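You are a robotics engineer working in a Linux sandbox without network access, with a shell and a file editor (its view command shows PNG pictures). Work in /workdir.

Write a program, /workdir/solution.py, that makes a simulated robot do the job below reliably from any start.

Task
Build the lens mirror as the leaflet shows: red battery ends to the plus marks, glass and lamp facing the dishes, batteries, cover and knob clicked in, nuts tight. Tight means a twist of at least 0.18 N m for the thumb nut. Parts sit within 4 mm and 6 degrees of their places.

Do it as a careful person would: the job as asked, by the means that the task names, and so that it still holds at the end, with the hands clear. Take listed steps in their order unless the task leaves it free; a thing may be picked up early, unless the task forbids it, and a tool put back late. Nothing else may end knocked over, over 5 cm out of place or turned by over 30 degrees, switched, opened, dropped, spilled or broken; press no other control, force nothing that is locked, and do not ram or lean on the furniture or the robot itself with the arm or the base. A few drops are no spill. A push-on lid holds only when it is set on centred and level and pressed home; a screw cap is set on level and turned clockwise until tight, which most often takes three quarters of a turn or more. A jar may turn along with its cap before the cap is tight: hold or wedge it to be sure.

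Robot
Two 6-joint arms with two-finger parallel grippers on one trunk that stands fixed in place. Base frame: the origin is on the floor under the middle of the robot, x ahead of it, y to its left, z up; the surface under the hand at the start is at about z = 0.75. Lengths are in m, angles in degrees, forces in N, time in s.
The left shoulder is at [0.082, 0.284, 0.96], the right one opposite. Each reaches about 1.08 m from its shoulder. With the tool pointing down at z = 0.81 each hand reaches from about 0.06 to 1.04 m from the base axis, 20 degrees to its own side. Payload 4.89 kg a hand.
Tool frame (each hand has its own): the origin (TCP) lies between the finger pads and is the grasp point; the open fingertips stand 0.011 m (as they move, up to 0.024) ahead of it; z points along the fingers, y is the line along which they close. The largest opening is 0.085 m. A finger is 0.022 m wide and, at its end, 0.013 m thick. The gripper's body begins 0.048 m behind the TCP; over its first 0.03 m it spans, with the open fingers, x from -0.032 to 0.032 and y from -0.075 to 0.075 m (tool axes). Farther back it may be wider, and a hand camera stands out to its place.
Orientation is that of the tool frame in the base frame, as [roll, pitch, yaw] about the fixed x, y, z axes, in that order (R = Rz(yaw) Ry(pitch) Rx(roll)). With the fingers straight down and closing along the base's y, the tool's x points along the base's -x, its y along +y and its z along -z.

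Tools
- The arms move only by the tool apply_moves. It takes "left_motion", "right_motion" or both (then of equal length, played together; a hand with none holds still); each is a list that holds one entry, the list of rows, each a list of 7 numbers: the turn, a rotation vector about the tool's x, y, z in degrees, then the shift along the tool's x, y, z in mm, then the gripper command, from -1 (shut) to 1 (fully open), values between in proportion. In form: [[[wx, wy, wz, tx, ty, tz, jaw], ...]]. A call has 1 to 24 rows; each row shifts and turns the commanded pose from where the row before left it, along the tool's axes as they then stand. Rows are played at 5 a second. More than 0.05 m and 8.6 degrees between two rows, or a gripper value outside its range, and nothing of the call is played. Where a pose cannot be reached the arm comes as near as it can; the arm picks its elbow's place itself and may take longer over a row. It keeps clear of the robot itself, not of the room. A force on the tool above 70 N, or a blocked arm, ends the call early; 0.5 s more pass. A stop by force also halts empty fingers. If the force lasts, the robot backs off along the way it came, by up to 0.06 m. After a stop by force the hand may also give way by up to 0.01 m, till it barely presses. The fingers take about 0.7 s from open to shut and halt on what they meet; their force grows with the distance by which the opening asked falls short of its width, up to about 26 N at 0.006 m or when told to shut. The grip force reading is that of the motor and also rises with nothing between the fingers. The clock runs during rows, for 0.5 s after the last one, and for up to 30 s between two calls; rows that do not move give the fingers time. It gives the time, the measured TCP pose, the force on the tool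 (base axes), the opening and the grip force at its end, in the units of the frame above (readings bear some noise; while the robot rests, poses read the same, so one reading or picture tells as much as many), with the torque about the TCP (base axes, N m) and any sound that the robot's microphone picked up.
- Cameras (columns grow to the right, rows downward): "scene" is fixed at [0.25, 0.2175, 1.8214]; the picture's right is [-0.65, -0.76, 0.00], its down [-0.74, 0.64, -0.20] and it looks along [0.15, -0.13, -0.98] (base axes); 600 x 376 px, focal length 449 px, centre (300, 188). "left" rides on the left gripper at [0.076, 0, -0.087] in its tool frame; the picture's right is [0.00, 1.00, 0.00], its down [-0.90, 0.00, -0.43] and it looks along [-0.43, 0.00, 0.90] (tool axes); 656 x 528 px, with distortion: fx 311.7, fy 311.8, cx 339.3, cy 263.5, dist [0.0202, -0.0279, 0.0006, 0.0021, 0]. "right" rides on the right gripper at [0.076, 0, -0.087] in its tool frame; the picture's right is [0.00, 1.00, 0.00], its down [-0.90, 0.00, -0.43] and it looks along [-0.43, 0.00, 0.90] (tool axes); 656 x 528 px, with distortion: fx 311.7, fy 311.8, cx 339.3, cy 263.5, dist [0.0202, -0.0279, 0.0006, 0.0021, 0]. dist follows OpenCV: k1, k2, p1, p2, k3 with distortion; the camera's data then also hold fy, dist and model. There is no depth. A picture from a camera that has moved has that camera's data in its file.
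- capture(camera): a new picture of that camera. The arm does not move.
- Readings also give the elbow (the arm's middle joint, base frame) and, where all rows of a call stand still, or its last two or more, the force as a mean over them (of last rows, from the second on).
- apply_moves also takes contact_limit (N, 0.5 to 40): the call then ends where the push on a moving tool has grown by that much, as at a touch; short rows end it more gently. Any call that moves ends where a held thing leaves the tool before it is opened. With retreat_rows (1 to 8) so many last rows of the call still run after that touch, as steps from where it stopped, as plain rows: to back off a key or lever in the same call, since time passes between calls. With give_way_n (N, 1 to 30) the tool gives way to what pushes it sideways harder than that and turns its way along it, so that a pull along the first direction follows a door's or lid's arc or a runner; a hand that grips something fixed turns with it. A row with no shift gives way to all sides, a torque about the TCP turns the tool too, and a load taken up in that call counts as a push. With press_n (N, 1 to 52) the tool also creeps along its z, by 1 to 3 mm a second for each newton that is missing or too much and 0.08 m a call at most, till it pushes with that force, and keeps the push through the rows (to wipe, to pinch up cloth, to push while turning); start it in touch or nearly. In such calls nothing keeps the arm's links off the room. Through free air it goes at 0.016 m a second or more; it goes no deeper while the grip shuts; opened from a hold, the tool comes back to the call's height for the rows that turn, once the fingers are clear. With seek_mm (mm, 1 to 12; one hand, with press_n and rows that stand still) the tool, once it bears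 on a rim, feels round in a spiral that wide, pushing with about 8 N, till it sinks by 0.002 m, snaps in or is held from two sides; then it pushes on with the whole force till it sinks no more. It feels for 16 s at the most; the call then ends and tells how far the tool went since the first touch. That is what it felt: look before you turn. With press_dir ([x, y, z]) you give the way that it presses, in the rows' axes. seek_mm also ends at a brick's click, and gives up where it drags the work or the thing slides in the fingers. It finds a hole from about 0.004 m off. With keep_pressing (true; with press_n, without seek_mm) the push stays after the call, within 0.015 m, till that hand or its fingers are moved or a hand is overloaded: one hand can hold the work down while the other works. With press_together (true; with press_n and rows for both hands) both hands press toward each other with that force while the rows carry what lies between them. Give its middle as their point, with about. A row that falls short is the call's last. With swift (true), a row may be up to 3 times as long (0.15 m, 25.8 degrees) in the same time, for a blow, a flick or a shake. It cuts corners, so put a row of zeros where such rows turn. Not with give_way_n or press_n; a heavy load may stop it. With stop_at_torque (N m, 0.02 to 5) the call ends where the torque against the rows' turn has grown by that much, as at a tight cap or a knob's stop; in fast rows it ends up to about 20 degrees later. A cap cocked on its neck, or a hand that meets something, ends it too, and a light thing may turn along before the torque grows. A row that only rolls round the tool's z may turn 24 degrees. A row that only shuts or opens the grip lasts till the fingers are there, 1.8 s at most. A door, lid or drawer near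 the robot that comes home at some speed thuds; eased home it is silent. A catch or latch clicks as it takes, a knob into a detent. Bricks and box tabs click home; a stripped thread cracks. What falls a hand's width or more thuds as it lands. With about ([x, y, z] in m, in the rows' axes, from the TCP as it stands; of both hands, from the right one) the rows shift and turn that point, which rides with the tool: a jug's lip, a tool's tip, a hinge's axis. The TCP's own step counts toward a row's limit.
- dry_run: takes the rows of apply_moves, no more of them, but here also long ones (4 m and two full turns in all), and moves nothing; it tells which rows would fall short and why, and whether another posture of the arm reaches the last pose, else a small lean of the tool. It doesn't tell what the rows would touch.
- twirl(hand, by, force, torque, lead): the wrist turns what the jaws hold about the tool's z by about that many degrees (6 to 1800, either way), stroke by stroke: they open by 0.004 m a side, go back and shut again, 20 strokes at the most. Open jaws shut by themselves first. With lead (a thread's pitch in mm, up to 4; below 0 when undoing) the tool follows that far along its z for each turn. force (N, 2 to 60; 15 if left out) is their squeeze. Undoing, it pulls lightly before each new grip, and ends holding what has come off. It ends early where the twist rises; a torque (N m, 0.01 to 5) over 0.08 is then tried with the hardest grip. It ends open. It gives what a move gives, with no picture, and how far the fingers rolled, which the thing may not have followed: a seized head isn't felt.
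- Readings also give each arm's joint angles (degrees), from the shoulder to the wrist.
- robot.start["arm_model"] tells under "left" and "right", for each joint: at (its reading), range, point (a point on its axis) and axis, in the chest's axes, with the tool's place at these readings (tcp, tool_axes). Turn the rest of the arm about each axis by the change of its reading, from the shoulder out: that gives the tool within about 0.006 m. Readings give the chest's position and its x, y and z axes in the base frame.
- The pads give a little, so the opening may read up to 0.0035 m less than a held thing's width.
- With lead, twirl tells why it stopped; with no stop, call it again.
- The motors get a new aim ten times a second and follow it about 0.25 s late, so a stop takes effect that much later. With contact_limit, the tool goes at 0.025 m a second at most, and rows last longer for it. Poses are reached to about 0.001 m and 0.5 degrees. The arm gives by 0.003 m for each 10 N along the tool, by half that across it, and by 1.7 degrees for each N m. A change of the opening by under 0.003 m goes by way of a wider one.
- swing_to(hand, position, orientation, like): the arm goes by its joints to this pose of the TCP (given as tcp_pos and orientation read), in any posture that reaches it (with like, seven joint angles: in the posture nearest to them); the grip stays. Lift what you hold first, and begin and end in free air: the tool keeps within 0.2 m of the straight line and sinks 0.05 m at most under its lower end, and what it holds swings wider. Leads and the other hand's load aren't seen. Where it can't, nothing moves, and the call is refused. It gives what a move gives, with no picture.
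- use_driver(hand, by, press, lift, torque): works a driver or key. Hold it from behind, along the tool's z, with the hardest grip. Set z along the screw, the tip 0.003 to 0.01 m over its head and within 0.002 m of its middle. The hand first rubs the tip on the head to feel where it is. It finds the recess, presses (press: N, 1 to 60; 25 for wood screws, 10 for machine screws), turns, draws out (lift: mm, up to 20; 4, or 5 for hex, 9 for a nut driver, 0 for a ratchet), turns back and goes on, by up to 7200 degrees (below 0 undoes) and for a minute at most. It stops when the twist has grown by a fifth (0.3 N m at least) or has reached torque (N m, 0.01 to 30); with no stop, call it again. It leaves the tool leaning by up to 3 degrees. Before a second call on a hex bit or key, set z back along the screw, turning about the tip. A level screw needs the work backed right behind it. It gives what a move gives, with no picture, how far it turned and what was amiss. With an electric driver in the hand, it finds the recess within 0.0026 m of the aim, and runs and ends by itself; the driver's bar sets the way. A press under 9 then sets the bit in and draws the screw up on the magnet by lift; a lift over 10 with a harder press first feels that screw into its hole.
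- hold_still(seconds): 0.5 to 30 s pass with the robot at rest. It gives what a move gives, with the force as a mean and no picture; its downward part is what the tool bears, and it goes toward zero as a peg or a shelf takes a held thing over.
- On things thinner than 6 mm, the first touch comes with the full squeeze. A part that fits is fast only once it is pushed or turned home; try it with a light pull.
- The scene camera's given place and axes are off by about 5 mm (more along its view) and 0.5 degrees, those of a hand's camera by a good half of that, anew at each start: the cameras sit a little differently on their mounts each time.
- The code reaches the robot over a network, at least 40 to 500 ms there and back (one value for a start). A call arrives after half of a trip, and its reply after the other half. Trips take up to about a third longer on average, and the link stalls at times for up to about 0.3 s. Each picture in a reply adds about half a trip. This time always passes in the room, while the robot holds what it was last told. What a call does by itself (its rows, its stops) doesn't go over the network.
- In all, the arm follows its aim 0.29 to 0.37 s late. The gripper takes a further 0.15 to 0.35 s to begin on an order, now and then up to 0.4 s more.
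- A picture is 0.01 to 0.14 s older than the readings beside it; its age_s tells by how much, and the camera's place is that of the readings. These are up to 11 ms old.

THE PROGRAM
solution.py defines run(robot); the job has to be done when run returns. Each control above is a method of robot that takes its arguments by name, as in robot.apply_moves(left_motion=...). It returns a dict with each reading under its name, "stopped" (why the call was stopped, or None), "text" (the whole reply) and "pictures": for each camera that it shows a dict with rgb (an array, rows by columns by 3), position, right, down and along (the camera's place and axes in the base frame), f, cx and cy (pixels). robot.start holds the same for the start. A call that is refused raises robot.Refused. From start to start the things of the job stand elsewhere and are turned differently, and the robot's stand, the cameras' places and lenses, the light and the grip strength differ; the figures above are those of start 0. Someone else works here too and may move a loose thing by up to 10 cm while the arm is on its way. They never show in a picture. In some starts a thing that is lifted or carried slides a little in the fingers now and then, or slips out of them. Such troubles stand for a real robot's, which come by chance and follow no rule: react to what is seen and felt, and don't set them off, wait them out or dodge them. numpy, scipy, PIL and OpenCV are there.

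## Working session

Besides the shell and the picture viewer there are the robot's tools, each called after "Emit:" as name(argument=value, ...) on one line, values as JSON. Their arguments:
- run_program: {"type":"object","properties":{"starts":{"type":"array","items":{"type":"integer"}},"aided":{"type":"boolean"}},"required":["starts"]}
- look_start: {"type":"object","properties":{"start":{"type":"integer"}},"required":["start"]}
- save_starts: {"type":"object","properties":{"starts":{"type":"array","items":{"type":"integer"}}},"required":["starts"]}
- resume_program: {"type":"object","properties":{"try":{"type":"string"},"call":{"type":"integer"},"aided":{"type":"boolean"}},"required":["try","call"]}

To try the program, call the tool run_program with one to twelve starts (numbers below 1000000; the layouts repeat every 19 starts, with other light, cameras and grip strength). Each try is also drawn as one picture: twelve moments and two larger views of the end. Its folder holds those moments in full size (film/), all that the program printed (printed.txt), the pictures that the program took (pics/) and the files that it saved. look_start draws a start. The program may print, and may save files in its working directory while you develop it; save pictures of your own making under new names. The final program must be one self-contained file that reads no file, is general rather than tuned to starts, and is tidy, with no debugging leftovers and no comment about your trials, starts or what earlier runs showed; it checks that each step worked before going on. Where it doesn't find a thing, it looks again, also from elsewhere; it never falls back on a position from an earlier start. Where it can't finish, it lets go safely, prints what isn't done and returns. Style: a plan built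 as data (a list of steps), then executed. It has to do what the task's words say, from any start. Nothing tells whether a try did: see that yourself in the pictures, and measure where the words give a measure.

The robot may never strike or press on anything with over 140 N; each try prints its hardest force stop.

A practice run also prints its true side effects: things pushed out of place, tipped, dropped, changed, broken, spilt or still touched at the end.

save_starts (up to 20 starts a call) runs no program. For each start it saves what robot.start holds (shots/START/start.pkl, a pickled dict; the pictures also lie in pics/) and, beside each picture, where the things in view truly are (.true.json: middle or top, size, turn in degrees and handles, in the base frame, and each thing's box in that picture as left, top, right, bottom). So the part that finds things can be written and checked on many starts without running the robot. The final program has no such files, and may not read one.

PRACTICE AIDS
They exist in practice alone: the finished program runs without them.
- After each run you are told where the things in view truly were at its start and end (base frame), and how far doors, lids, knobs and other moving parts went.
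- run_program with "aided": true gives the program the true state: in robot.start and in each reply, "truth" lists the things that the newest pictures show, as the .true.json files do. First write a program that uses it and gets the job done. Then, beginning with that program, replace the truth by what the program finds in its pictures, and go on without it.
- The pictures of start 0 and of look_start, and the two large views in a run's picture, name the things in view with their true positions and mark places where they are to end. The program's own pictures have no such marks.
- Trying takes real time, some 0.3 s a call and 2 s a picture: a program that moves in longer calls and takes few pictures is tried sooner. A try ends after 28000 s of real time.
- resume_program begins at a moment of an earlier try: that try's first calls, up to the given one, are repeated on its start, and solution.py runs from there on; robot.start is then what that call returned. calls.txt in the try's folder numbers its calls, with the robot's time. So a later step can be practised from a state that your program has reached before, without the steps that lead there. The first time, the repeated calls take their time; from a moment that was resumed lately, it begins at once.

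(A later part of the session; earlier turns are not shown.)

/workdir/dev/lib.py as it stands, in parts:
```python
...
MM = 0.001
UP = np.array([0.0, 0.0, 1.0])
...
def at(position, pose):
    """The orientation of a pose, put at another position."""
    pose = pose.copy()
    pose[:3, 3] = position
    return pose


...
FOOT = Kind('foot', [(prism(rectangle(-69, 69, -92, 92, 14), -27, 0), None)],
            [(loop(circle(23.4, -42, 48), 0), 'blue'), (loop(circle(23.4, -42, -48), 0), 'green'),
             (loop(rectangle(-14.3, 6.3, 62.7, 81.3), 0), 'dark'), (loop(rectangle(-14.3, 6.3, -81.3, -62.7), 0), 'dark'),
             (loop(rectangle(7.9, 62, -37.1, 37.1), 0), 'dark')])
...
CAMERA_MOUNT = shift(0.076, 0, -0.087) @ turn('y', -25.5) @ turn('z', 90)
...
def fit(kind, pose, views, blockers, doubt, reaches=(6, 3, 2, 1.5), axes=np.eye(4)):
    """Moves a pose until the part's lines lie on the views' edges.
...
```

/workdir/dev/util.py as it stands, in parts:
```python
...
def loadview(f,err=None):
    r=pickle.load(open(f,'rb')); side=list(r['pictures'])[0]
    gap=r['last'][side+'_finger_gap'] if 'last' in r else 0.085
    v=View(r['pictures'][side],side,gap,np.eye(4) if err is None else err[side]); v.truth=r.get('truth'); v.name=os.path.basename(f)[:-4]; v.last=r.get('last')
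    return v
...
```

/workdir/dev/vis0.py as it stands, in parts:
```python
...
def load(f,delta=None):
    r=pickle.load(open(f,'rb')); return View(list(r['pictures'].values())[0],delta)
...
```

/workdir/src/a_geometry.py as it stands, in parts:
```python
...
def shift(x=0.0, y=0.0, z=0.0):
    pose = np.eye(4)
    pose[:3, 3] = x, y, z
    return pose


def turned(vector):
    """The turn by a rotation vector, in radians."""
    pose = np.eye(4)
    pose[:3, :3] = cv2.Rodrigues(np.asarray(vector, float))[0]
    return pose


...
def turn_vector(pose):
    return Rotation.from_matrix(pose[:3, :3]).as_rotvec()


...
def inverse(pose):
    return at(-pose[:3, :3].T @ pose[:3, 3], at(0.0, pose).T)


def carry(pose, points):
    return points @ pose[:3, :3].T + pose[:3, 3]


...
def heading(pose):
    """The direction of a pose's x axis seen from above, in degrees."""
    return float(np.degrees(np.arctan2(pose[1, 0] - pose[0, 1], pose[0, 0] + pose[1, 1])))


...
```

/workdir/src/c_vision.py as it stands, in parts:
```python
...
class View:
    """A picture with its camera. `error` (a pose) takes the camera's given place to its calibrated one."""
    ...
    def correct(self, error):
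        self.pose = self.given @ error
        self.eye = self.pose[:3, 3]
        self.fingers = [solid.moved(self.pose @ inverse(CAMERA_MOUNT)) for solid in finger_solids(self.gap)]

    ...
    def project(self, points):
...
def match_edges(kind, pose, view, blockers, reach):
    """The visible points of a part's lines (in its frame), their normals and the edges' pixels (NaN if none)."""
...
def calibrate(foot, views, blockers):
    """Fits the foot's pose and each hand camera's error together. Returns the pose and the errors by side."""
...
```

```bash
cd /workdir && cat dev/build.py dev/util.py dev/t_cal.py dev/mont.py dev/explib2.py dev/exp4.py dev/exp5.py
```

```text
import glob,sys
src=''.join(open(f).read() for f in sorted(glob.glob('/workdir/src/*.py'),key=lambda f:f.replace('b_parts','b1_parts')))
open('/workdir/dev/lib.py','w').write(src)
if len(sys.argv)>1:
    open('/workdir/solution.py','w').write(src.rstrip('\n')+'\n'+''.join(open(f).read() for f in sys.argv[1:] if f!='final'))
import pickle,glob,os,time
from lib import *
def loadview(f,err=None):
    r=pickle.load(open(f,'rb')); side=list(r['pictures'])[0]
    gap=r['last'][side+'_finger_gap'] if 'last' in r else 0.085
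    v=View(r['pictures'][side],side,gap,np.eye(4) if err is None else err[side]); v.truth=r.get('truth'); v.name=os.path.basename(f)[:-4]; v.last=r.get('last')
    return v
def draw(kind,pose,view,blockers=(),size=None,out=300,reach=1.5):
    px=view.project(kind.corners(pose)); c=(px.min(0)+px.max(0))/2; h=size or (px.max(0)-px.min(0)).max()/2*1.25+5
    k=out/(2*h); M=np.array([[k,0,out/2-k*c[0]],[0,k,out/2-k*c[1]]])
    im=cv2.warpAffine(view.pixels,M,(out,out),flags=cv2.INTER_CUBIC)[:,:,::-1].copy()
    s,n,e=match_edges(kind,pose,view,blockers,reach); p=view.project(carry(pose,s))
    for a,b,nn in zip(p,e,n):
        ok=np.isfinite(b[0]) and abs((a-b)@nn)<0.9
        cv2.circle(im,tuple(np.round(M@np.r_[a,1]).astype(int)),1,(255,255,255) if ok else (255,0,255),-1)
    cv2.putText(im,getattr(view,'name',''),(2,12),0,0.4,(0,255,255),1)
    return im
def sheet(ims,cols,f='/workdir/tmp/a.png'):
    ims=list(ims)
    while len(ims)%cols: ims.append(ims[0]*0)
    cv2.imwrite(f,np.vstack([np.hstack(ims[i:i+cols]) for i in range(0,len(ims),cols)]))
from util import *
out={}
for s,F in ((1,(0.373,0.029)),(4,(0.473,-0.021)),(6,(0.473,-0.071)),(12,(0.573,-0.121))):
    V=[loadview(f) for f in sorted(glob.glob(f'/workdir/runs/007_start{s}/cal_*.pkl')+glob.glob(f'/workdir/runs/007_start{s}/sv_*[23].pkl'))]
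    t=time.time(); foot,err=calibrate(shift(F[0]+0.002,F[1]-0.002,0.785),V,[])
    print(s,np.round(foot[:3,3],5),round(heading(foot),3),round(time.time()-t,1),V[0].distortion,V[0].focal)
    for k,e in err.items(): print('   ',k,np.round(e[:3,3]*1e3,2),np.round(np.degrees(turn_vector(e)),2))
    for v in V:
        v.correct(err[v.side]); f=fit(FOOT,foot,[v],[],(2,2,0,0,0,2),(2,1.5)); print('      ',v.name,f.seen,f.matched,np.round((f.pose-foot)[:2,3]*1e3,2),round(heading(f.pose)-heading(foot),2),end=';')
    print(); out[s]=(foot,err)
pickle.dump(out,open('/workdir/tmp/cal.pkl','wb'))
import sys,cv2,numpy as np
# mont.py out cols scale crop(x0,y0,x1,y1|-) files...
out,cols,sc,crop=sys.argv[1],int(sys.argv[2]),float(sys.argv[3]),sys.argv[4]
ims=[]
for f in sys.argv[5:]:
    im=cv2.imread(f)
    if crop!='-':
        x0,y0,x1,y1=map(int,crop.split(',')); im=im[y0:y1,x0:x1]
    im=cv2.resize(im,None,fx=sc,fy=sc,interpolation=cv2.INTER_CUBIC if sc>1 else cv2.INTER_AREA)
    cv2.putText(im,f.split('/')[-1][:-4],(4,16),0,0.55,(0,255,255),1)
    ims.append(im)
h=max(i.shape[0] for i in ims); w=max(i.shape[1] for i in ims)
ims=[np.pad(i,((0,h-i.shape[0]),(0,w-i.shape[1]),(0,0))) for i in ims]
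while len(ims)%cols: ims.append(ims[0]*0)
cv2.imwrite(out,np.vstack([np.hstack(ims[i:i+cols]) for i in range(0,len(ims),cols)]))
import numpy as np, cv2, pickle, json
from scipy.spatial.transform import Rotation as Rot
def rz(a): return Rot.from_euler('z',a,degrees=True).as_matrix()
def ry(a): return Rot.from_euler('y',a,degrees=True).as_matrix()
def rx(a): return Rot.from_euler('x',a,degrees=True).as_matrix()
DOWN=np.diag([-1.,1.,-1.])
FLAT=ry(25.5)@DOWN
CAMP=np.array([0.076,0,-0.087])
CAMR=np.array([[0,1,0],[-0.9026,0,-0.4306],[-0.4306,0,0.9026]]).T
def jaw(w): return float(np.clip(2*w/0.085-1,-1,1))
def A(*a): return np.array(a,float)
def truth(r,name): return [(t['centre'],t['yaw'],t['tilt']) for t in r.get('truth',[]) if t['name']==name]
class Hand:
    def __init__(s,robot,name):
        s.robot=robot; s.name=name; s.read(robot.start); s.cp,s.cR=s.p,s.R; s.sure=False
        s.jaw=-1.0 if robot.start[name+'_gripper_force']>10 else jaw(s.gap)
    def read(s,r):
        s.r=r
        s.p=np.array(r[s.name+'_tcp_pos']); s.R=Rot.from_euler('xyz',r[s.name+'_orientation'],degrees=True).as_matrix()
        s.f=np.array(r[s.name+'_ft_force']); s.gap=r[s.name+'_finger_gap']
    def say(s,tag):
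        r=s.r;name=s.name
        keep=[l for l in r['text'].split('\n') if not l.startswith(('left_','right_','chest','left j','right j','clock'))]
        keep=[k.replace("the force on the tool changed by as much as was asked; the commanded pose now lies on the row's line, as far along as the tool got",'TOUCH') for k in keep]
        print(' ',tag,keep,r[name+'_tcp_pos'],r[name+'_orientation'],'f',r[name+'_ft_force'],'t',r[name+'_ft_torque'],'gap',r[name+'_finger_gap'])
    def rows(s,p0,R0,p,R,jaw,step=0.045,turn=8):
        rv=Rot.from_matrix(R0.T@R).as_rotvec(degrees=True)
        n=max(1,int(np.ceil(max(np.linalg.norm(p-p0)/step,np.linalg.norm(rv)/turn))))
        out=[]
        for i in range(n):
            Ri=R0@Rot.from_rotvec(rv*i/n,degrees=True).as_matrix()
            out.append([*(rv/n),*(Ri.T@(p-p0)/n*1000),jaw])
        return [[float(x) for x in r] for r in out]
    def play(s,rows,**kw):
        for i in range(0,len(rows),24):
            r=s.robot.apply_moves(**{s.name+'_motion':[rows[i:i+24]]},**kw); s.read(r)
            if r['stopped']: break
        return r
    def go(s,p=None,R=None,w=None,step=0.045,turn=8,**kw):
        p=s.cp if p is None else np.array(p,float); R=s.cR if R is None else R
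        if w is not None: s.jaw=jaw(w)
        r=s.play(s.rows(s.cp,s.cR,p,R,s.jaw,step,turn),**kw)
        if r['stopped']:
            s.cp,s.cR,s.sure=s.p,R,False
            if not kw: s.say('STOP')
        else:
            s.cp,s.cR=p,R
            if not s.sure and np.linalg.norm(s.f)<2.5:
                print('   resync',np.round((s.p-p)*1e3,1)); s.cp,s.cR,s.sure=s.p,s.R,True
        return r
    def fine(s,p,R,n=4):
        p=np.array(p,float); s.go(p,R)
        log=[]
        for k in range(n):
            e=p-s.p; w=Rot.from_matrix(R@s.R.T).as_rotvec(); log.append(np.round(e*1e3,1).tolist())
            if np.linalg.norm(e[:2])<0.00035 and abs(e[2])<0.0007: break
            s.go(s.cp+0.6*e,Rot.from_rotvec(0.4*w).as_matrix()@s.cR)
        print('   fine',log)
    def grip(s,w):
        s.jaw=jaw(w); s.play([[0,0,0,0,0,0,s.jaw]]); s.say(f'grip {w}')
    def press(s,n,k=5,**kw):
        s.play([[0,0,0,0,0,0,s.jaw]]*k,press_n=n,**kw); s.say(f'press {n} {kw}'); s.cp=s.p-s.R[:,2]*(s.f@s.R[:,2])*0.0003; s.sure=False
    def touch(s,dz,n=4):
        s.go(s.cp-[0,0,dz],contact_limit=n,step=0.004); s.say('touch')
    def up(s,dz): s.go(s.cp+[0,0,dz])
    def campose(s,target,dist,Rtool):
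        Rc=Rtool@CAMR
        return np.array(target)-Rc[:,2]*dist-Rtool@CAMP
    def snap(s,tag,*names):
        r=s.robot.capture(camera=s.name)
        p=r['pictures'][s.name]
        pickle.dump(dict(r,last=s.r),open(f'{tag}.pkl','wb'))
        cv2.imwrite(f'{tag}.png',p['rgb'][:,:,::-1])
        for n in names: print('   TRUTH',tag,n,truth(r,n))
        return r
def run(robot):
    L=Hand(robot,'left'); H=Hand(robot,'right')
    F=np.array([0.42337,0.02939,0.783])
    H.go([0.45,-0.3,1.05],DOWN)
    L.go([0.42,0.38,1.05],DOWN)
    for i,R in enumerate((FLAT,DOWN,rz(70)@DOWN,rz(-70)@DOWN,ry(45)@DOWN)):
        p=L.campose(F,0.22,R); L.go([L.cp[0],L.cp[1],1.02]); L.go([p[0],p[1],1.02],R); L.go(p,R); L.go(); L.snap(f'lcal{i}')
    L.go([L.cp[0],L.cp[1],1.02]); 
    def pick(h,c,R,w,tag,name,hi=1.02):
        c=np.array(c); h.go([h.cp[0],h.cp[1],hi]); q=c-R[:,2]*0.06
        h.go([q[0],q[1],hi],R,w=w); h.go(q); h.fine(c-R[:,2]*0.01,R); h.snap(tag+'_pre'); h.go(h.cp+R[:,2]*0.01); h.grip(0); h.up(0.05); h.snap(tag+'_held',name)
    def over(h,c,R,tag,name,hi=1.02):
        h.go([h.cp[0],h.cp[1],hi]); h.go([c[0],c[1],hi],R); h.go(c+[0,0,0.01]); h.fine(c,R); h.snap(tag+'_over',name)
    for i,(B,yaw,y,Rp) in enumerate((((0.447,0.3975,0.757),-68,0.022,DOWN),((0.3103,0.116,0.763),161-180,-0.022,rz(-179)@DOWN),((0.5172,0.003,0.763),-81,0,DOWN))):
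        print('battery',i)
        pick(L,A(*B)+[0,0,0.0205],rz(yaw)@DOWN,0.026,f'b{i}','battery')
        if i==1: L.go(L.cp+[0,0,0.2]); L.go(R=rz(-100)@DOWN); Rp=rz(-180)@DOWN
        T=F+[0.035,y,0]
        over(L,T+[0,0,0.034],Rp,f'b{i}','battery'); L.touch(0.03); L.grip(0.018); L.up(0.04); L.snap(f'b{i}_drop','battery'); L.grip(0)
        if i==1: L.go(R=rz(-90)@DOWN)
        R=rz(-90)@DOWN
        L.go(T+[0,0,0.035],R); L.touch(0.02,8); L.press(12); L.up(0.05); L.grip(0.06); L.snap(f'b{i}_done','battery','mirror foot')
    print('cover')
    pick(L,[0.358,0.415,0.75+0.005+0.024],rz(-42)@DOWN,0.03,'c','battery cover')
    over(L,F+[0.035,0,0.035],DOWN,'c','battery cover'); L.touch(0.02); L.press(8); L.snap('c_8','battery cover'); L.press(15); L.press(25); L.grip(0.03); L.up(0.06); L.snap('c_done','battery cover','mirror foot')
    L.go([0.42,0.03,1.05]); L.go([0.42,0.38,1.05],DOWN)
    print('knob')
    pick(H,[0.440,-0.201,0.756+0.004+0.024],DOWN,0.036,'k','dimmer knob')
    over(H,F+[-0.042,0,0.010+0.028+0.004],DOWN,'k','dimmer knob'); H.touch(0.02); H.snap('k_t','dimmer knob'); H.press(12,seek_mm=3); H.press(20); H.grip(0.036); H.up(0.06); H.snap('k_done','dimmer knob','mirror foot')
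    print('dish')
    pick(H,[0.368,-0.330,0.75+0.008+0.023],DOWN,0.052,'d','lens dish')
    over(H,F+[-0.042,0.048,0.031+0.004],rz(90)@DOWN,'d','lens dish'); H.touch(0.02); H.snap('d_t','lens dish'); H.press(8,seek_mm=3); H.grip(0.046); H.up(0.06); H.snap('d_done','lens dish','mirror foot')
    R=ry(-14)@DOWN
    pick(H,A(0.296,0.026,0.762)-R[:,2]*0.023,R,0.052,'e','lens dish')
    over(H,F+[-0.042,-0.048,0.031+0.004],rz(90)@DOWN,'e','lens dish'); H.touch(0.02); H.snap('e_t','lens dish'); H.press(8,seek_mm=3); H.grip(0.046); H.up(0.06); H.snap('e_done','lens dish','mirror foot')
    H.go([0.42,0.03,1.05]); H.go([0.45,-0.3,1.05],DOWN)
    for i,(py,sy,y0,y1) in enumerate(((0.2144,-0.072,90,-90),(0.2844,0.072,-90,-90))):
        print('post',i)
        pick(L,[0.5184,py,0.915],rz(y0)@DOWN,0.036,f'p{i}','grooved post',hi=1.03)
        L.up(0.01); L.go([0.42,0.2,0.975],rz(-90 if i else 0)@DOWN)
        over(L,F+[-0.004,sy,0.155+0.004],rz(y1)@DOWN,f'p{i}','grooved post',hi=0.975); L.touch(0.03); L.snap(f'p{i}_t','grooved post'); L.press(12,seek_mm=4); L.press(15); L.grip(0.036); L.up(0.08); L.snap(f'p{i}_done','grooved post','mirror foot')
    L.go([0.42,0.1,1.05]); L.go([0.42,0.38,1.05],DOWN)
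    print('mirror')
    pick(H,[0.5184,-0.1826,0.87],rz(90)@DOWN,0.03,'m','round mirror')
    over(H,F+[-0.004,0,0.139+0.0105+0.0505+0.005],rz(90)@DOWN,'m','round mirror',hi=1.08); H.touch(0.1); H.snap('m_t','round mirror'); H.press(8,seek_mm=3); H.grip(0.03); H.up(0.1); H.snap('m_done','round mirror','grooved post')
    print('bar')
    pick(H,[0.481,-0.2765,0.756+0.002+0.024],rz(-89)@DOWN,0.045,'l','lamp bar')
    H.up(0.2); H.go(R=DOWN)
    over(H,F+[-0.006,0,0.167+0.026+0.004],rz(90)@DOWN,'l','lamp bar',hi=1.05); H.touch(0.04); H.snap('l_t','lamp bar'); H.press(8,seek_mm=3); H.grip(0.045); H.up(0.08); H.snap('l_done','lamp bar','grooved post')
    print('nut')
    pick(H,[0.616,0.028,0.75+0.003+0.024],DOWN,0.04,'n','thumb nut',hi=1.05)
    over(H,F+[-0.004,-0.076,0.167+0.027+0.004],DOWN,'n','thumb nut',hi=1.05); H.touch(0.02); H.snap('n_t','thumb nut'); H.press(5,seek_mm=3); H.snap('n_s','thumb nut')
    for k in range(4):
        r=robot.twirl(hand='right',by=720,lead=1.0,torque=0.25); H.read(r); H.say('twirl'); print(r['clock']); H.snap(f'n_w{k}','thumb nut','lamp bar')
def path(h,pts,w=None):
    if w is not None: h.jaw=jaw(w)
    rows=[]; p0,R0=h.cp,h.cR
    for p,R in pts:
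        p=np.array(p,float); rows+=h.rows(p0,R0,p,R,h.jaw,0.048,8.4); p0,R0=p,R
    r=h.play(rows); h.cp,h.cR=p0,R0
    if r['stopped']: h.say('STOP'); h.cp,h.cR=h.p,h.R
    return r
def run(robot):
    L=Hand(robot,'left'); H=Hand(robot,'right')
    T=robot.start['truth']
    mir=[t for t in T if t['name']=='round mirror'][0]['centre']
    F=A(round(mir[0]-0.095,3)+0.0004,round(mir[1]+0.212,3)+0.0004,0.783); print('F',F)
    def cam(c,R): return np.array(c)-R@CAMP
    for h,s in((L,1),(H,-1)):
        R=ry(12)@DOWN
        path(h,[([h.cp[0],h.cp[1],1.12],DOWN),(cam([0.40,s*0.3-0.04,1.23],R),R)]); h.snap(f'first_{h.name}')
    for h,o,s in((L,H,1),(H,L,-1)):
        path(o,[([0.40,F[1]-s*0.42,1.1],DOWN)])
        for i,(dx,dy,R) in enumerate(((-0.10,0.36,DOWN),(0.17,0.36,FLAT),(0.17,0.13,FLAT),(-0.10,0.13,DOWN))):
            path(h,[(cam([F[0]+dx,F[1]+s*dy,1.10],R),R)]); h.snap(f'sv_{h.name}{i}')
        for i,R in enumerate((rz(s*20)@ry(-5)@DOWN,rz(-s*75)@ry(5)@DOWN,rz(-s*140)@ry(5)@DOWN,rz(-s*30)@ry(40)@DOWN)):
            p=h.campose(F,0.25,R); path(h,[(p,R)]); h.snap(f'cal_{h.name}{i}')
        path(h,[([F[0],F[1],1.05],DOWN)])
    path(H,[([0.40,F[1]-0.42,1.1],DOWN)])
    def probe(h,c,R,w,name,lift,tag,far):
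        path(h,[([h.cp[0],h.cp[1],1.05],h.cR),([c[0],c[1],1.05],R),(c+[0,0,0.05],R)],w); h.snap(tag+'_pre')
        h.go(c,contact_limit=10); h.grip(0); g=h.p.copy()
        def rel(r):
            t=sorted(truth(r,name),key=lambda t:np.linalg.norm(np.array(t[0][:2])-h.p[:2]))
            print('   REL',tag,r['clock'],r['stopped'],[(np.round((np.array(a)-h.p)*1e3).tolist(),b,c) for a,b,c in t[:1]],h.gap)
        rel(h.r)
        for k,d in enumerate(([0,0,lift],[-0.1,0,lift+0.01],[-0.1,far,lift+0.01],[-0.1,0,lift+0.01],[0,0,lift])):
            r=h.go(c+d); rel(r)
            if k==2 or h.gap<0.003: h.snap(tag+'_held'); robot.capture(camera='scene')
            if h.gap<0.003: h.say('LOST'); r=robot.hold_still(seconds=1); h.read(r); rel(r); h.say('after'); break
        else:
            h.fine(g+[0,0,0.026],R,2); h.touch(0.028); rel(h.r)
        h.grip(w); h.up(0.1)
    probe(L,F+[0.095,0.255,0.132],rz(-90)@DOWN,0.036,'grooved post',0.035,'p0',-0.1)
    probe(L,F+[0.095,0.185,0.132],rz(90)@DOWN,0.036,'grooved post',0.035,'p1',0.1)
    path(L,[([0.40,F[1]+0.42,1.1],DOWN)])
    probe(H,F+[0.095,-0.212,0.087],rz(90)@DOWN,0.036,'round mirror',0.04,'m',0.05)
```

View /workdir/start0/pics/000_scene.png

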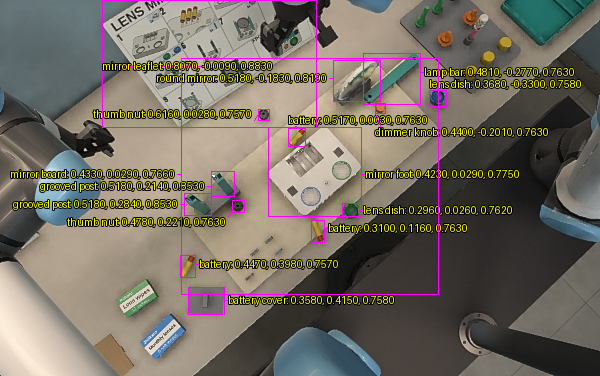

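```bash
cd /workdir && ls runs/004_start0 runs/006_start0 runs/007_start1 | grep -v pkl | tr '\n' ' ' && python dev/mont.py tmp/a.png 4 0.62 - runs/007_start4/first_*.png runs/007_start4/sv_*.png runs/007_start4/cal_left[01].png && python - <<'E'
import pickle
r=pickle.load(open('/workdir/shots/0/start.pkl','rb'))
print(r.keys()); print(r['arm_model'])
r=pickle.load(open('/workdir/runs/007_start4/sv_left0.pkl','rb'))
print(r.keys()); print({k:v for k,v in r['pictures']['left'].items() if k!='rgb'}); print(r['truth'][:2])
E
```

```text
runs/004_start0: bar.png bar2.png batt.png calls.txt cover.png cover2.png cradle.png dish.png dish2.png film film.png foot_bay.png foot_front.png foot_o1.png foot_o2.png foot_o3.png foot_o4.png foot_top.png knob.png mirror_b.png mirror_f.png mirror_t.png nut.png pics post_f.png post_s.png post_s2.png post_t.png printed.txt solution.py  runs/006_start0: b0_done.png b0_drop.png b0_held.png b0_over.png b0_pre.png b1_done.png b1_drop.png b1_held.png b1_over.png b1_pre.png b2_done.png b2_drop.png b2_held.png b2_over.png b2_pre.png c_8.png c_done.png c_held.png c_over.png c_pre.png calls.txt d_done.png d_held.png d_over.png d_pre.png d_t.png e_done.png e_held.png e_over.png e_pre.png e_t.png film film.png k_done.png k_held.png k_over.png k_pre.png k_t.png l_done.png l_held.png l_over.png l_pre.png l_t.png lcal0.png lcal1.png lcal2.png lcal3.png lcal4.png m_done.png m_held.png m_over.png m_pre.png m_t.png n_held.png n_over.png n_pre.png n_s.png n_t.png n_w0.png n_w1.png n_w2.png n_w3.png p0_done.png p0_held.png p0_over.png p0_pre.png p0_t.png p1_done.png p1_held.png p1_over.png p1_pre.png p1_t.png pics printed.txt solution.py  runs/007_start1: cal_left0.png cal_left1.png cal_left2.png cal_left3.png cal_right0.png cal_right1.png cal_right2.png cal_right3.png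 calls.txt film film.png first_left.png first_right.png m_held.png m_pre.png p0_held.png p0_pre.png p1_held.png p1_pre.png pics printed.txt solution.py sv_left0.png sv_left1.png sv_left2.png sv_left3.png sv_right0.png sv_right1.png sv_right2.png sv_right3.png dict_keys(['stopped', 'text', 'clock', 'left_tcp_pos', 'left_orientation', 'left_ft_force', 'left_ft_torque', 'left_finger_gap', 'left_gripper_force', 'left_joint angles', 'left_elbow', 'right_tcp_pos', 'right_orientation', 'right_ft_force', 'right_ft_torque', 'right_finger_gap', 'right_gripper_force', 'right_joint angles', 'right_elbow', 'chest position', 'chest axes', 'pictures', 'arm_model'])
{'left': {'at': [-9.04, 10.06, 0.0, 89.48, 99.54, 90.0, -9.04], 'range': [[-170.0, 170.0], [-95.0, 112.0], [0.0, 0.0], [2.0, 164.0], [-66.0, 273.0], [-170.0, 170.0], [-175.0, 175.0]], 'point': [[0.06, 0.42, 0.0], [0.0817, 0.2837, 0.0], [0.0817, 0.2837, 0.0], [0.1344, 0.4247, 0.4185], [0.5162, 0.4855, 0.3535], [0.5362, 0.36, 0.3535], [0.6349, 0.3757, 0.2535]], 'axis': [[0.0, 0.0, -1.0], [-0.157, 0.9876, 0.0], [0.0, 0.0, 0.0], [-0.157, 0.9876, 0.0], [0.157, -0.9876, 0.0], [0.9876, 0.157, 0.0], [0.0, 0.0, 1.0]], 'slides': [False, False, False, False, False, False, False], 'tcp': [0.6349, 0.3757, 0.1114], 'tool_axes': [[-1.0, 0.0, 0.0], [0.0, 1.0, 0.0], [0.0, 0.0, -1.0]]}, 'right': {'at': [20.38, 20.81, 0.0, 81.67, 102.48, 90.0, 20.38], 'range': [[-170.0, 170.0], [-95.0, 112.0], [0.0, 0.0], [2.0, 164.0], [-66.0, 273.0], [-170.0, 170.0], [-175.0, 175.0]], 'point': [[0.06, -0.42, 0.0], [0.012, -0.2906, 0.0], [0.012, -0.2906, 0.0], [0.1991, -0.3609, 0.3973], [0.5579, -0.2276, 0.3125], [0.5137, -0.1085, 0.3125], [0.6074, -0.0737, 0.2125]], 'axis': [[0.0, 0.0, 1.0], [-0.3482, 0.9374, 0.0], [0.0, 0.0, 0.0], [-0.3482, 0.9374, 0.0], [0.3482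, -0.9374, 0.0], [-0.9374, -0.3482, 0.0], [-0.0001, 0.0, -1.0]], 'slides': [False, False, False, False, False, False, False], 'tcp': [0.6074, -0.0737, 0.0705], 'tool_axes': [[-1.0, 0.0, 0.0001], [0.0, 1.0, 0.0], [-0.0001, 0.0, -1.0]]}}
dict_keys(['stopped', 'text', 'taken', 'truth', 'pictures', 'last'])
{'position': array([0.3717, 0.3403, 1.0996]), 'right': array([-2.0e-04,  1.0e+00, -3.8e-03]), 'down': array([0.9022, 0.0018, 0.4314]), 'along': array([ 0.4314, -0.0034, -0.9022]), 'f': 311.7, 'cx': 339.3, 'cy': 263.5, 'fy': 311.8, 'dist': array([ 0.0202, -0.0279,  0.0006,  0.0021,  0.    ]), 'model': 'radial', 'age_s': 0.101}
[{'name': 'grooved post', 'centre': [0.568, 0.234, 0.853], 'size': [0.018, 0.02, 0.187], 'yaw': -90.0, 'tilt': 0, 'foot_top_z': [0.76, 0.947]}, {'name': 'lens dish', 'centre': [0.338, -0.209, 0.761], 'size': [0.038, 0.038, 0.016], 'yaw': 118.0, 'tilt': 10, 'foot_top_z': [0.749, 0.773]}]
```

View /workdir/tmp/a.png

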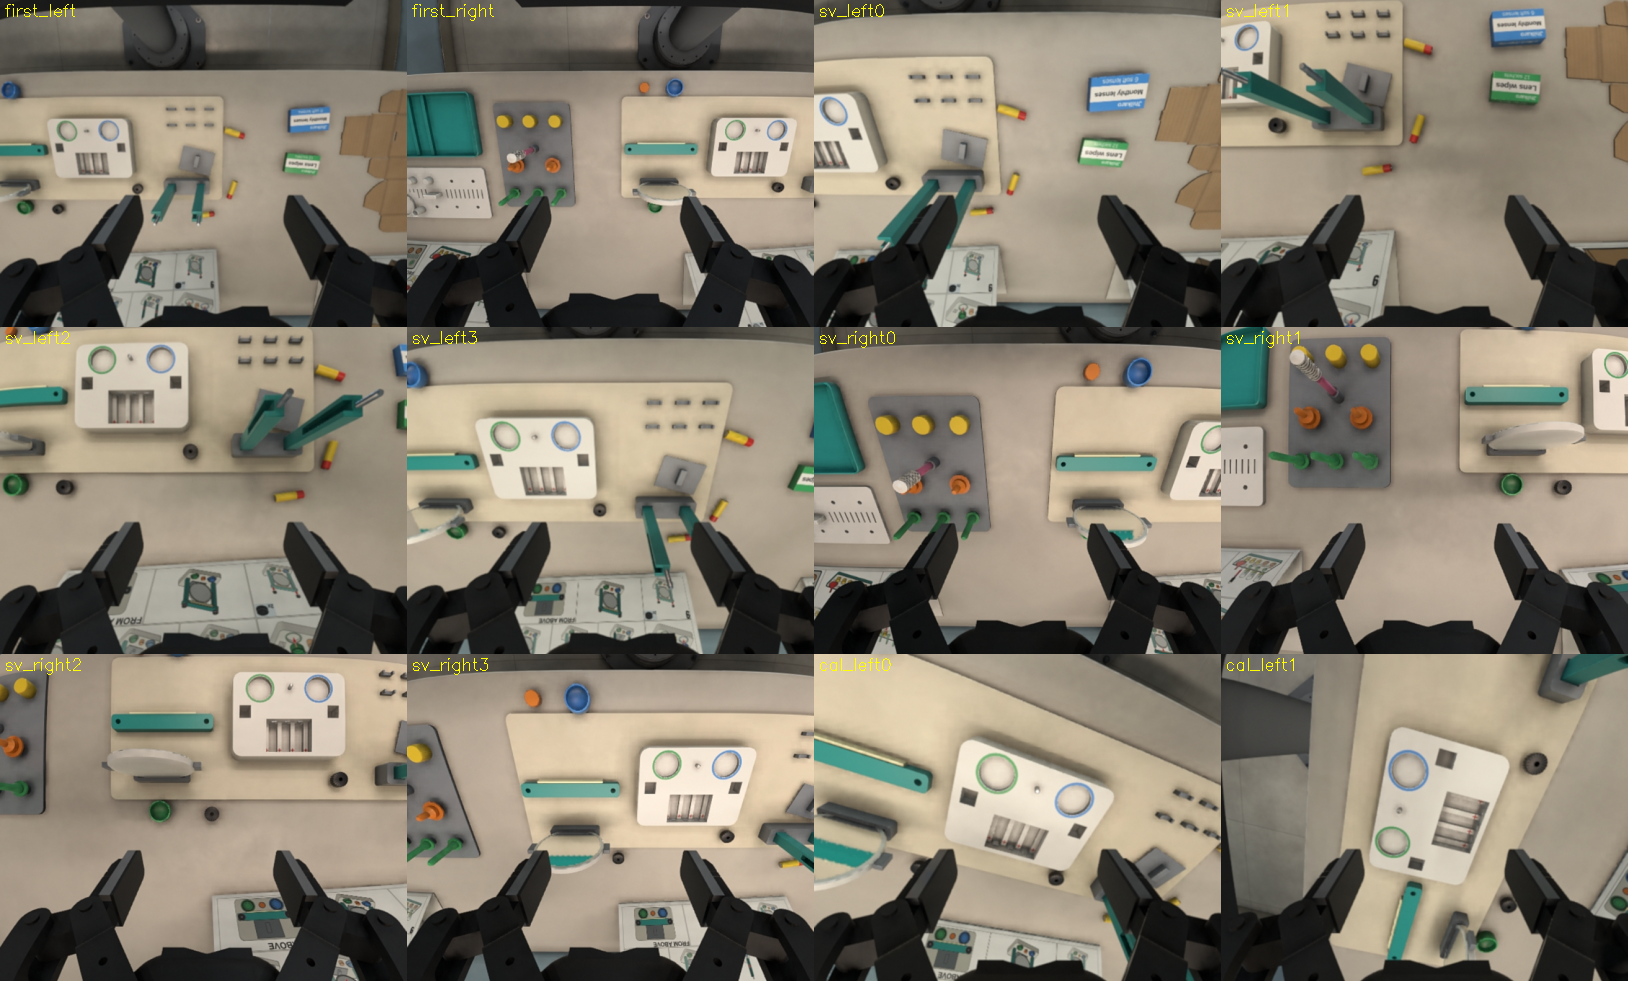

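```bash
cd /workdir/dev && python build.py && cat > t_cal2.py <<'E'
from util import *
for fs in (sorted(glob.glob('/workdir/runs/006_start0/lcal*.pkl')), sorted(glob.glob('/workdir/runs/004_start0/foot_*.pkl'))):
    V=[loadview(f) for f in fs]
    t=time.time(); foot,err=calibrate(shift(0.425,0.028,0.785),V,[])
    print(np.round(foot[:3,3],5),round(heading(foot),3),round(time.time()-t,1),V[0].distortion,V[0].focal)
    for k,e in err.items(): print('   ',k,np.round(e[:3,3]*1e3,2),np.round(np.degrees(turn_vector(e)),2))
    for v in V:
        v.correct(err[v.side]); f=fit(FOOT,foot,[v],[],(2,2,0,0,0,2),(2,1.5)); print('      ',v.name,f.seen,f.matched,np.round((f.pose-foot)[:2,3]*1e3,2),round(heading(f.pose)-heading(foot),2))
for s in (1,4,6,12):
  for f in sorted(glob.glob(f'/workdir/runs/007_start{s}/cal_*.pkl')):
    r=pickle.load(open(f,'rb')); side=list(r['pictures'])[0]; p=r['pictures'][side]; l=r['last']
    T=at(l[side+'_tcp_pos'],np.eye(4)); T[:3,:3]=Rotation.from_euler('xyz',l[side+'_orientation'],degrees=True).as_matrix()
    v=View(p,side,0.085); M=inverse(T)@v.given
    d=inverse(CAMERA_MOUNT)@M
    print(s,f[-14:],p['age_s'],np.round(d[:3,3]*1e3,2),np.round(np.degrees(turn_vector(d)),2),p['f'],p['cx'])
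E
python t_cal2.py; python t_cal.py
```

```text
[0.42236 0.02928 0.78428] -0.324 0.6 [ 0.0202 -0.0279  0.0006  0.0021  0.    ] [311.7 311.8]
    left [ 0.03  0.53 -5.55] [ 0.06 -0.09  0.3 ]
       lcal0 [388] [386] [ 0.25 -0.09] 0.0
       lcal1 [382] [382] [-0.01  0.05] -0.03
       lcal2 [381] [381] [ 0.01 -0.07] -0.06
       lcal3 [378] [378] [-0.04 -0.01] 0.04
       lcal4 [365] [365] [-0.1  0.1] 0.04
[0.42331 0.0294  0.78307] 0.005 0.9 [ 0.0202 -0.0279  0.0006  0.0021  0.    ] [311.7 311.8]
    right [ 1.76 -1.84  1.03] [-0.25 -0.28 -0.21]
       foot_bay [512] [512] [-0.08 -0.11] 0.02
       foot_front [316] [316] [ 0.04 -0.05] 0.03
       foot_o1 [553] [547] [0.06 0.24] -0.01
       foot_o2 [553] [549] [-0.01 -0.14] -0.06
       foot_o3 [400] [400] [-0.01  0.11] 0.07
       foot_o4 [471] [470] [ 0.03 -0.02] -0.07
       foot_top [419] [417] [0.16 0.08] 0.05
1 /cal_left0.pkl 0.038 [-0.23 -0.36  0.19] [-0.07 -0.29 -0.14] 311.7 339.3
1 /cal_left1.pkl 0.023 [-0.21  0.27  0.18] [-0.04 -0.01  0.01] 311.7 339.3
1 /cal_left2.pkl 0.032 [ 0.79  0.04 -0.23] [-0.01 -0.07  0.21] 311.7 339.3
1 /cal_left3.pkl 0.032 [-0.45  0.16 -0.05] [ 0.02 -0.08  0.04] 311.7 339.3
1 cal_right0.pkl 0.022 [-0.18 -1.09  0.34] [0.04 0.06 0.08] 311.7 339.3
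1 cal_right1.pkl 0.024 [ 0.41 -0.26  0.2 ] [ 0.04 -0.2  -0.07] 311.7 339.3
1 cal_right2.pkl 0.024 [ 0.17 -0.35  0.95] [ 0.06 -0.    0.07] 311.7 339.3
1 cal_right3.pkl 0.037 [ 0.01 -0.19  0.55] [0.08 0.03 0.09] 311.7 339.3
4 /cal_left0.pkl 0.094 [ 1.1  -0.33 -0.48] [-0.03 -0.13 -0.12] 311.7 339.3
4 /cal_left1.pkl 0.085 [-0.64 -1.01 -0.41] [-0.01  0.04 -0.02] 311.7 339.3
4 /cal_left2.pkl 0.083 [-0.69 -0.36 -0.25] [ 0.07 -0.05  0.13] 311.7 339.3
4 /cal_left3.pkl 0.076 [ 0.47 -1.18 -0.21] [-0.03 -0.05 -0.05] 311.7 339.3
4 cal_right0.pkl 0.1 [ 0.37 -0.41  1.2 ] [-0.02  0.1   0.05] 311.7 339.3
4 cal_right1.pkl 0.098 [-0.62 -0.36  0.97] [ 0.01 -0.07 -0.06] 311.7 339.3
4 cal_right2.pkl 0.083 [-0.34 -1.19  0.48] [ 0.01 -0.06 -0.08] 311.7 339.3
4 cal_right3.pkl 0.106 [-0.61  0.26  0.13] [-0.01  0.04  0.02] 311.7 339.3
6 /cal_left0.pkl 0.038 [-0.19  0.68  0.28] [ 0.06 -0.11  0.08] 311.7 339.3
6 /cal_left1.pkl 0.04 [ 0.51 -0.21 -0.02] [ 0.02 -0.05  0.08] 311.7 339.3
6 /cal_left2.pkl 0.034 [ 0.17 -0.79 -0.58] [-0.04 -0.07  0.07] 311.7 339.3
6 /cal_left3.pkl 0.034 [ 1.05 -0.08 -0.19] [0.06 0.   0.09] 311.7 339.3
6 cal_right0.pkl 0.034 [-1.06 -0.49  0.63] [ 0.05 -0.11  0.01] 311.7 339.3
6 cal_right1.pkl 0.043 [-0.09 -1.64  0.58] [ 0.04 -0.03  0.02] 311.7 339.3
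6 cal_right2.pkl 0.024 [ 0.6  -1.25  0.48] [-0.   -0.01  0.09] 311.7 339.3
6 cal_right3.pkl 0.024 [-0.19 -0.67  1.1 ] [0.08 0.   0.08] 311.7 339.3
12 /cal_left0.pkl 0.046 [-0.3  -1.27 -0.92] [-0.17 -0.06  0.03] 311.7 339.3
12 /cal_left1.pkl 0.031 [-0.76  0.4  -0.44] [0.07 0.1  0.04] 311.7 339.3
12 /cal_left2.pkl 0.025 [-0.07  0.46 -0.14] [ 0.12 -0.02 -0.07] 311.7 339.3
12 /cal_left3.pkl 0.039 [-0.68 -0.99  0.03] [-0.03  0.09  0.05] 311.7 339.3
12 cal_right0.pkl 0.033 [ 0.27 -1.53  0.54] [0.01 0.05 0.08] 311.7 339.3
12 cal_right1.pkl 0.039 [-0.03  0.3   1.15] [0.01 0.05 0.02] 311.7 339.3
12 cal_right2.pkl 0.026 [ 0.19 -0.56  0.81] [ 0.01 -0.03  0.02] 311.7 339.3
12 cal_right3.pkl 0.04 [ 0.42 -0.53  0.34] [-0.07  0.04 -0.  ] 311.7 339.3
1 [0.37285 0.02887 0.78378] 0.028 1.9 [ 0.0202 -0.0279  0.0006  0.0021  0.    ] [311.7 311.8]
    left [-1.18 -2.37 -7.12] [-0.01  0.49  0.25]
    right [ 3.27 -0.13  6.11] [ 0.2   0.06 -0.23]
       cal_left0 [334] [332] [ 0.21 -0.81] -0.05;       cal_left1 [335] [335] [ 0.22 -0.14] -0.01;       cal_left2 [330] [330] [ 0.85 -0.24] -0.04;       cal_left3 [335] [331] [-0.23 -0.05] -0.11;       cal_right0 [348] [348] [-0.36  0.06] 0.07;       cal_right1 [355] [355] [0.08 0.18] -0.03;       cal_right2 [350] [347] [0.02 0.12] -0.0;       cal_right3 [352] [349] [-0.12  0.26] -0.01;       sv_left2 [269] [268] [0.04 0.  ] 0.08;       sv_left3 [262] [262] [-0.08 -0.19] 0.06;       sv_right2 [281] [278] [0.07 0.11] -0.0;       sv_right3 [274] [274] [-0.11 -0.19] 0.02;
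4 [ 0.47308 -0.02034  0.78419] 0.144 2.2 [ 0.0202 -0.0279  0.0006  0.0021  0.    ] [311.7 311.8]
    left [-0.59  1.24  5.29] [ 0.03 -0.18 -0.05]
    right [ 1.86 -1.82 -5.54] [-0.39  0.07 -0.16]
       cal_left0 [346] [346] [-0.13  0.46] -0.07;       cal_left1 [352] [352] [-0.16  0.02] 0.01;       cal_left2 [347] [346] [-0.28 -0.22] -0.05;       cal_left3 [352] [348] [-0.35  0.05] -0.07;       cal_right0 [334] [334] [0.36 0.37] 0.03;       cal_right1 [339] [339] [ 0.11 -0.49] -0.02;       cal_right2 [334] [328] [ 0.46 -1.22] -0.0;       cal_right3 [340] [340] [0.71 0.07] 0.04;       sv_left2 [268] [268] [-0.05 -0.04] -0.0;       sv_left3 [270] [269] [0.09 0.05] 0.0;       sv_right2 [274] [270] [0.15 0.02] 0.04;       sv_right3 [266] [266] [-0.08 -0.06] -0.01;
6 [ 0.47354 -0.07088  0.784  ] -0.006 1.9 [ 0.0202 -0.0279  0.0006  0.0021  0.    ] [311.7 311.8]
    left [ 1.75 -2.6   1.13] [-0.13 -0.12 -0.05]
    right [ 0.04  3.18 -0.64] [0.08 0.59 0.21]
       cal_left0 [340] [340] [ 0.26 -0.14] -0.02;       cal_left1 [346] [346] [0.09 0.08] 0.03;       cal_left2 [340] [339] [-0.06  0.05] 0.03;       cal_left3 [346] [344] [-0.11  0.58] 0.01;       cal_right0 [339] [338] [-0.13 -1.9 ] 0.03;       cal_right1 [346] [346] [-0.18 -0.18] -0.04;       cal_right2 [340] [337] [-1.45  0.03] -0.08;       cal_right3 [345] [344] [0.27 0.01] -0.09;       sv_left2 [275] [273] [-0.01  0.05] 0.01;       sv_left3 [269] [269] [-0.01 -0.03] 0.06;       sv_right2 [275] [267] [0.06 0.03] 0.03;       sv_right3 [270] [270] [-0.05 -0.54] -0.0;
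12 [ 0.57295 -0.12025  0.78355] 0.07 1.6 [ 0.0202 -0.0279  0.0006  0.0021  0.    ] [311.7 311.8]
    left [ 2.28 -1.1  -1.2 ] [-0.25 -0.26 -0.28]
    right [-2.78  0.23 -4.25] [0.16 0.04 0.  ]
       cal_left0 [353] [352] [-0.04 -0.21] -0.12;       cal_left1 [259] [244] [ 0.32 -0.74] -0.1;       cal_left2 [205] [187] [-0.13 -0.92] -0.1;       cal_left3 [230] [204] [-0.02  0.3 ] 0.03;       cal_right0 [334] [334] [-0.2   0.08] 0.0;       cal_right1 [340] [340] [0.16 0.22] -0.05;       cal_right2 [336] [335] [ 0.02 -0.09] -0.01;       cal_right3 [340] [339] [0.   0.04] 0.06;       sv_left2 [116] [116] [-0.12 -0.17] -0.23;       sv_left3 [191] [189] [-0.05 -0.16] -0.13;       sv_right2 [273] [269] [-0.05  0.01] 0.05;       sv_right3 [266] [266] [ 0.11 -0.02] -0.01;
```

```bash
cd /workdir/dev && python - <<'E'
import pickle,numpy as np
for s in range(0,19,2):
    r=pickle.load(open(f'/workdir/shots/{s}/start.pkl','rb'))
    print(s,[(k,p['f'],p['cx'],p['cy'],p.get('fy'),p.get('dist',[0])[0]) for k,p in r['pictures'].items()], r['chest position'], r['left_tcp_pos'], r['right_tcp_pos'])
E
cat > t_cal3.py <<'E'
from util import *
def cal2(foot,views,blockers,lens=1.0):
    sides = sorted({view.side for view in views})
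    doubt = np.r_[0.02, 0.02, 0.02, 0.2, np.tile([4 * MM] * 3 + [0.01] * 3+[0.02*lens,3*lens,3*lens,0.02*lens], len(sides))]
    for v in views: v.f0=getattr(v,'f0',v.focal.copy()); v.c0=getattr(v,'c0',v.centre.copy()); v.d0=getattr(v,'d0',v.distortion.copy())
    def unpack(values):
        rows=dict(zip(sides,values[4:].reshape(-1,10)))
        for view in views:
            row=rows[view.side]
            view.pose = view.given @ at(row[:3], turned(row[3:6])); view.eye = view.pose[:3, 3]
            view.focal=view.f0*(1+row[6]); view.centre=view.c0+row[7:9]; view.distortion=view.d0+[row[9],0,0,0,0]
        return shift(*values[:3]) @ foot @ turned(values[3] * UP), rows
    def misses(values, matches):
        pose, _ = unpack(values)
        rows = [((view.project(carry(pose, samples)) - edges) * normals).sum(1) for view, (samples, normals, edges) in zip(views, matches)]
        return np.r_[np.nan_to_num(np.concatenate(rows)), 0.5 * values / doubt]
    values = np.zeros(len(doubt))
    for reach in (9, 5, 3, 2, 1.5):
        pose, _ = unpack(values)
        matches = [match_edges(FOOT, pose, view, blockers, reach) for view in views]
        s = least_squares(misses, values, args=(matches,), loss='cauchy', f_scale=max(0.35, reach / 5), x_scale=doubt, max_nfev=20); values=s.x
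    cov=np.linalg.inv(s.jac.T@s.jac)*0.2**2
    return unpack(values),s.cost,np.sqrt(np.diag(cov)),np.median(np.abs(s.fun))
np.set_printoptions(suppress=True,linewidth=200)
for fs in (sorted(glob.glob('/workdir/runs/006_start0/lcal*.pkl')), sorted(glob.glob('/workdir/runs/004_start0/foot_*.pkl'))):
  for lens in (1e-4,1):
    V=[loadview(f) for f in fs]
    (foot,rows),cost,sd,med=cal2(shift(0.425,0.028,0.785),V,[],lens)
    print(np.round(foot[:3,3],5),round(heading(foot),3),round(cost,1),round(med,3),'sd',np.round(sd[:3]*1e3,2),np.round(sd[4:7]*1e3,2),np.round(sd[10:],4))
    for k,r in rows.items(): print('   ',k,np.round(r[:3]*1e3,2),np.round(np.degrees(r[3:6]),2),np.round(r[6:],4))
E
python t_cal3.py
```

```text
0 [('scene', 449.4, 300.0, 188.0, None, 0), ('right', 311.7, 339.3, 263.5, 311.8, np.float64(0.0202)), ('left', 311.7, 339.3, 263.5, 311.8, np.float64(0.0202))] [0.0, 0.0, 0.9598] [0.6348, 0.3757, 1.0715] [0.6075, -0.0735, 1.0304]
2 [('scene', 501.2, 300.0, 188.0, None, 0), ('right', 311.7, 339.3, 263.5, 311.8, np.float64(0.0202)), ('left', 311.7, 339.3, 263.5, 311.8, np.float64(0.0202))] [0.0002, -0.0001, 0.96] [0.5681, 0.509, 1.0825] [0.611, -0.0808, 1.0092]
4 [('scene', 440.2, 300.0, 188.0, None, 0), ('right', 311.7, 339.3, 263.5, 311.8, np.float64(0.0202)), ('left', 311.7, 339.3, 263.5, 311.8, np.float64(0.0202))] [0.0001, -0.0001, 0.9599] [0.519, 0.212, 1.0994] [0.6462, -0.2709, 1.0068]
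6 [('scene', 483.9, 300.0, 188.0, None, 0), ('right', 311.7, 339.3, 263.5, 311.8, np.float64(0.0202)), ('left', 311.7, 339.3, 263.5, 311.8, np.float64(0.0202))] [-0.0, 0.0002, 0.9599] [0.5858, 0.3527, 1.0628] [0.6526, -0.2192, 1.0373]
8 [('scene', 369.6, 300.0, 188.0, None, 0), ('right', 311.7, 339.3, 263.5, 311.8, np.float64(0.0202)), ('left', 311.7, 339.3, 263.5, 311.8, np.float64(0.0202))] [-0.0001, -0.0, 0.9598] [0.589, 0.2435, 1.012] [0.6138, -0.16, 1.0175]
10 [('scene', 395.2, 300.0, 188.0, None, 0), ('right', 311.7, 339.3, 263.5, 311.8, np.float64(0.0202)), ('left', 311.7, 339.3, 263.5, 311.8, np.float64(0.0202))] [-0.0, 0.0002, 0.9599] [0.6425, 0.2974, 1.063] [0.5959, -0.2398, 1.096]
12 [('scene', 366.4, 300.0, 188.0, None, 0), ('right', 311.7, 339.3, 263.5, 311.8, np.float64(0.0202)), ('left', 311.7, 339.3, 263.5, 311.8, np.float64(0.0202))] [-0.0002, 0.0, 0.9601] [0.5571, 0.2358, 1.0086] [0.5218, -0.2053, 1.09]
14 [('scene', 418.2, 300.0, 188.0, None, 0), ('right', 311.7, 339.3, 263.5, 311.8, np.float64(0.0202)), ('left', 311.7, 339.3, 263.5, 311.8, np.float64(0.0202))] [0.0, -0.0001, 0.96] [0.664, 0.167, 1.0297] [0.6182, -0.385, 1.0882]
16 [('scene', 516.5, 300.0, 188.0, None, 0), ('right', 311.7, 339.3, 263.5, 311.8, np.float64(0.0202)), ('left', 311.7, 339.3, 263.5, 311.8, np.float64(0.0202))] [0.0, 0.0001, 0.9599] [0.5481, 0.2412, 1.0046] [0.625, -0.1908, 1.0038]
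18 [('scene', 380.8, 300.0, 188.0, None, 0), ('right', 311.7, 339.3, 263.5, 311.8, np.float64(0.0202)), ('left', 311.7, 339.3, 263.5, 311.8, np.float64(0.0202))] [0.0, 0.0, 0.96] [0.5251, 0.1964, 1.0512] [0.6686, -0.4061, 1.0678]
[0.42236 0.02928 0.78428] -0.324 29.9 0.134 sd [0.01 0.01 0.02] [0.08 0.08 0.03] [0.     0.0001 0.0001 0.    ]
    left [ 0.03  0.53 -5.55] [ 0.06 -0.09  0.3 ] [ 0. -0.  0.  0.]
[0.42237 0.02928 0.78427] -0.312 29.2 0.131 sd [0.01 0.01 0.02] [0.1  0.09 0.4 ] [0.0018 0.2009 0.276  0.0029]
    left [-0.15  0.63 -6.34] [ 0.04 -0.15  0.3 ] [ 0.0027 -0.6187  0.2353  0.008 ]
[0.42331 0.0294  0.78307] 0.005 85.9 0.189 sd [0.01 0.01 0.01] [0.02 0.03 0.01] [0.     0.0001 0.0001 0.    ]
    right [ 1.76 -1.84  1.03] [-0.25 -0.28 -0.21] [-0.  0.  0.  0.]
[0.42333 0.02938 0.7831 ] 0.032 81.7 0.178 sd [0.01 0.01 0.01] [0.02 0.03 0.06] [0.0004 0.0641 0.0786 0.0004]
    right [ 1.82 -1.81  0.81] [-0.23 -0.18 -0.22] [ 0.0004  0.7692 -0.0377  0.0036]
```

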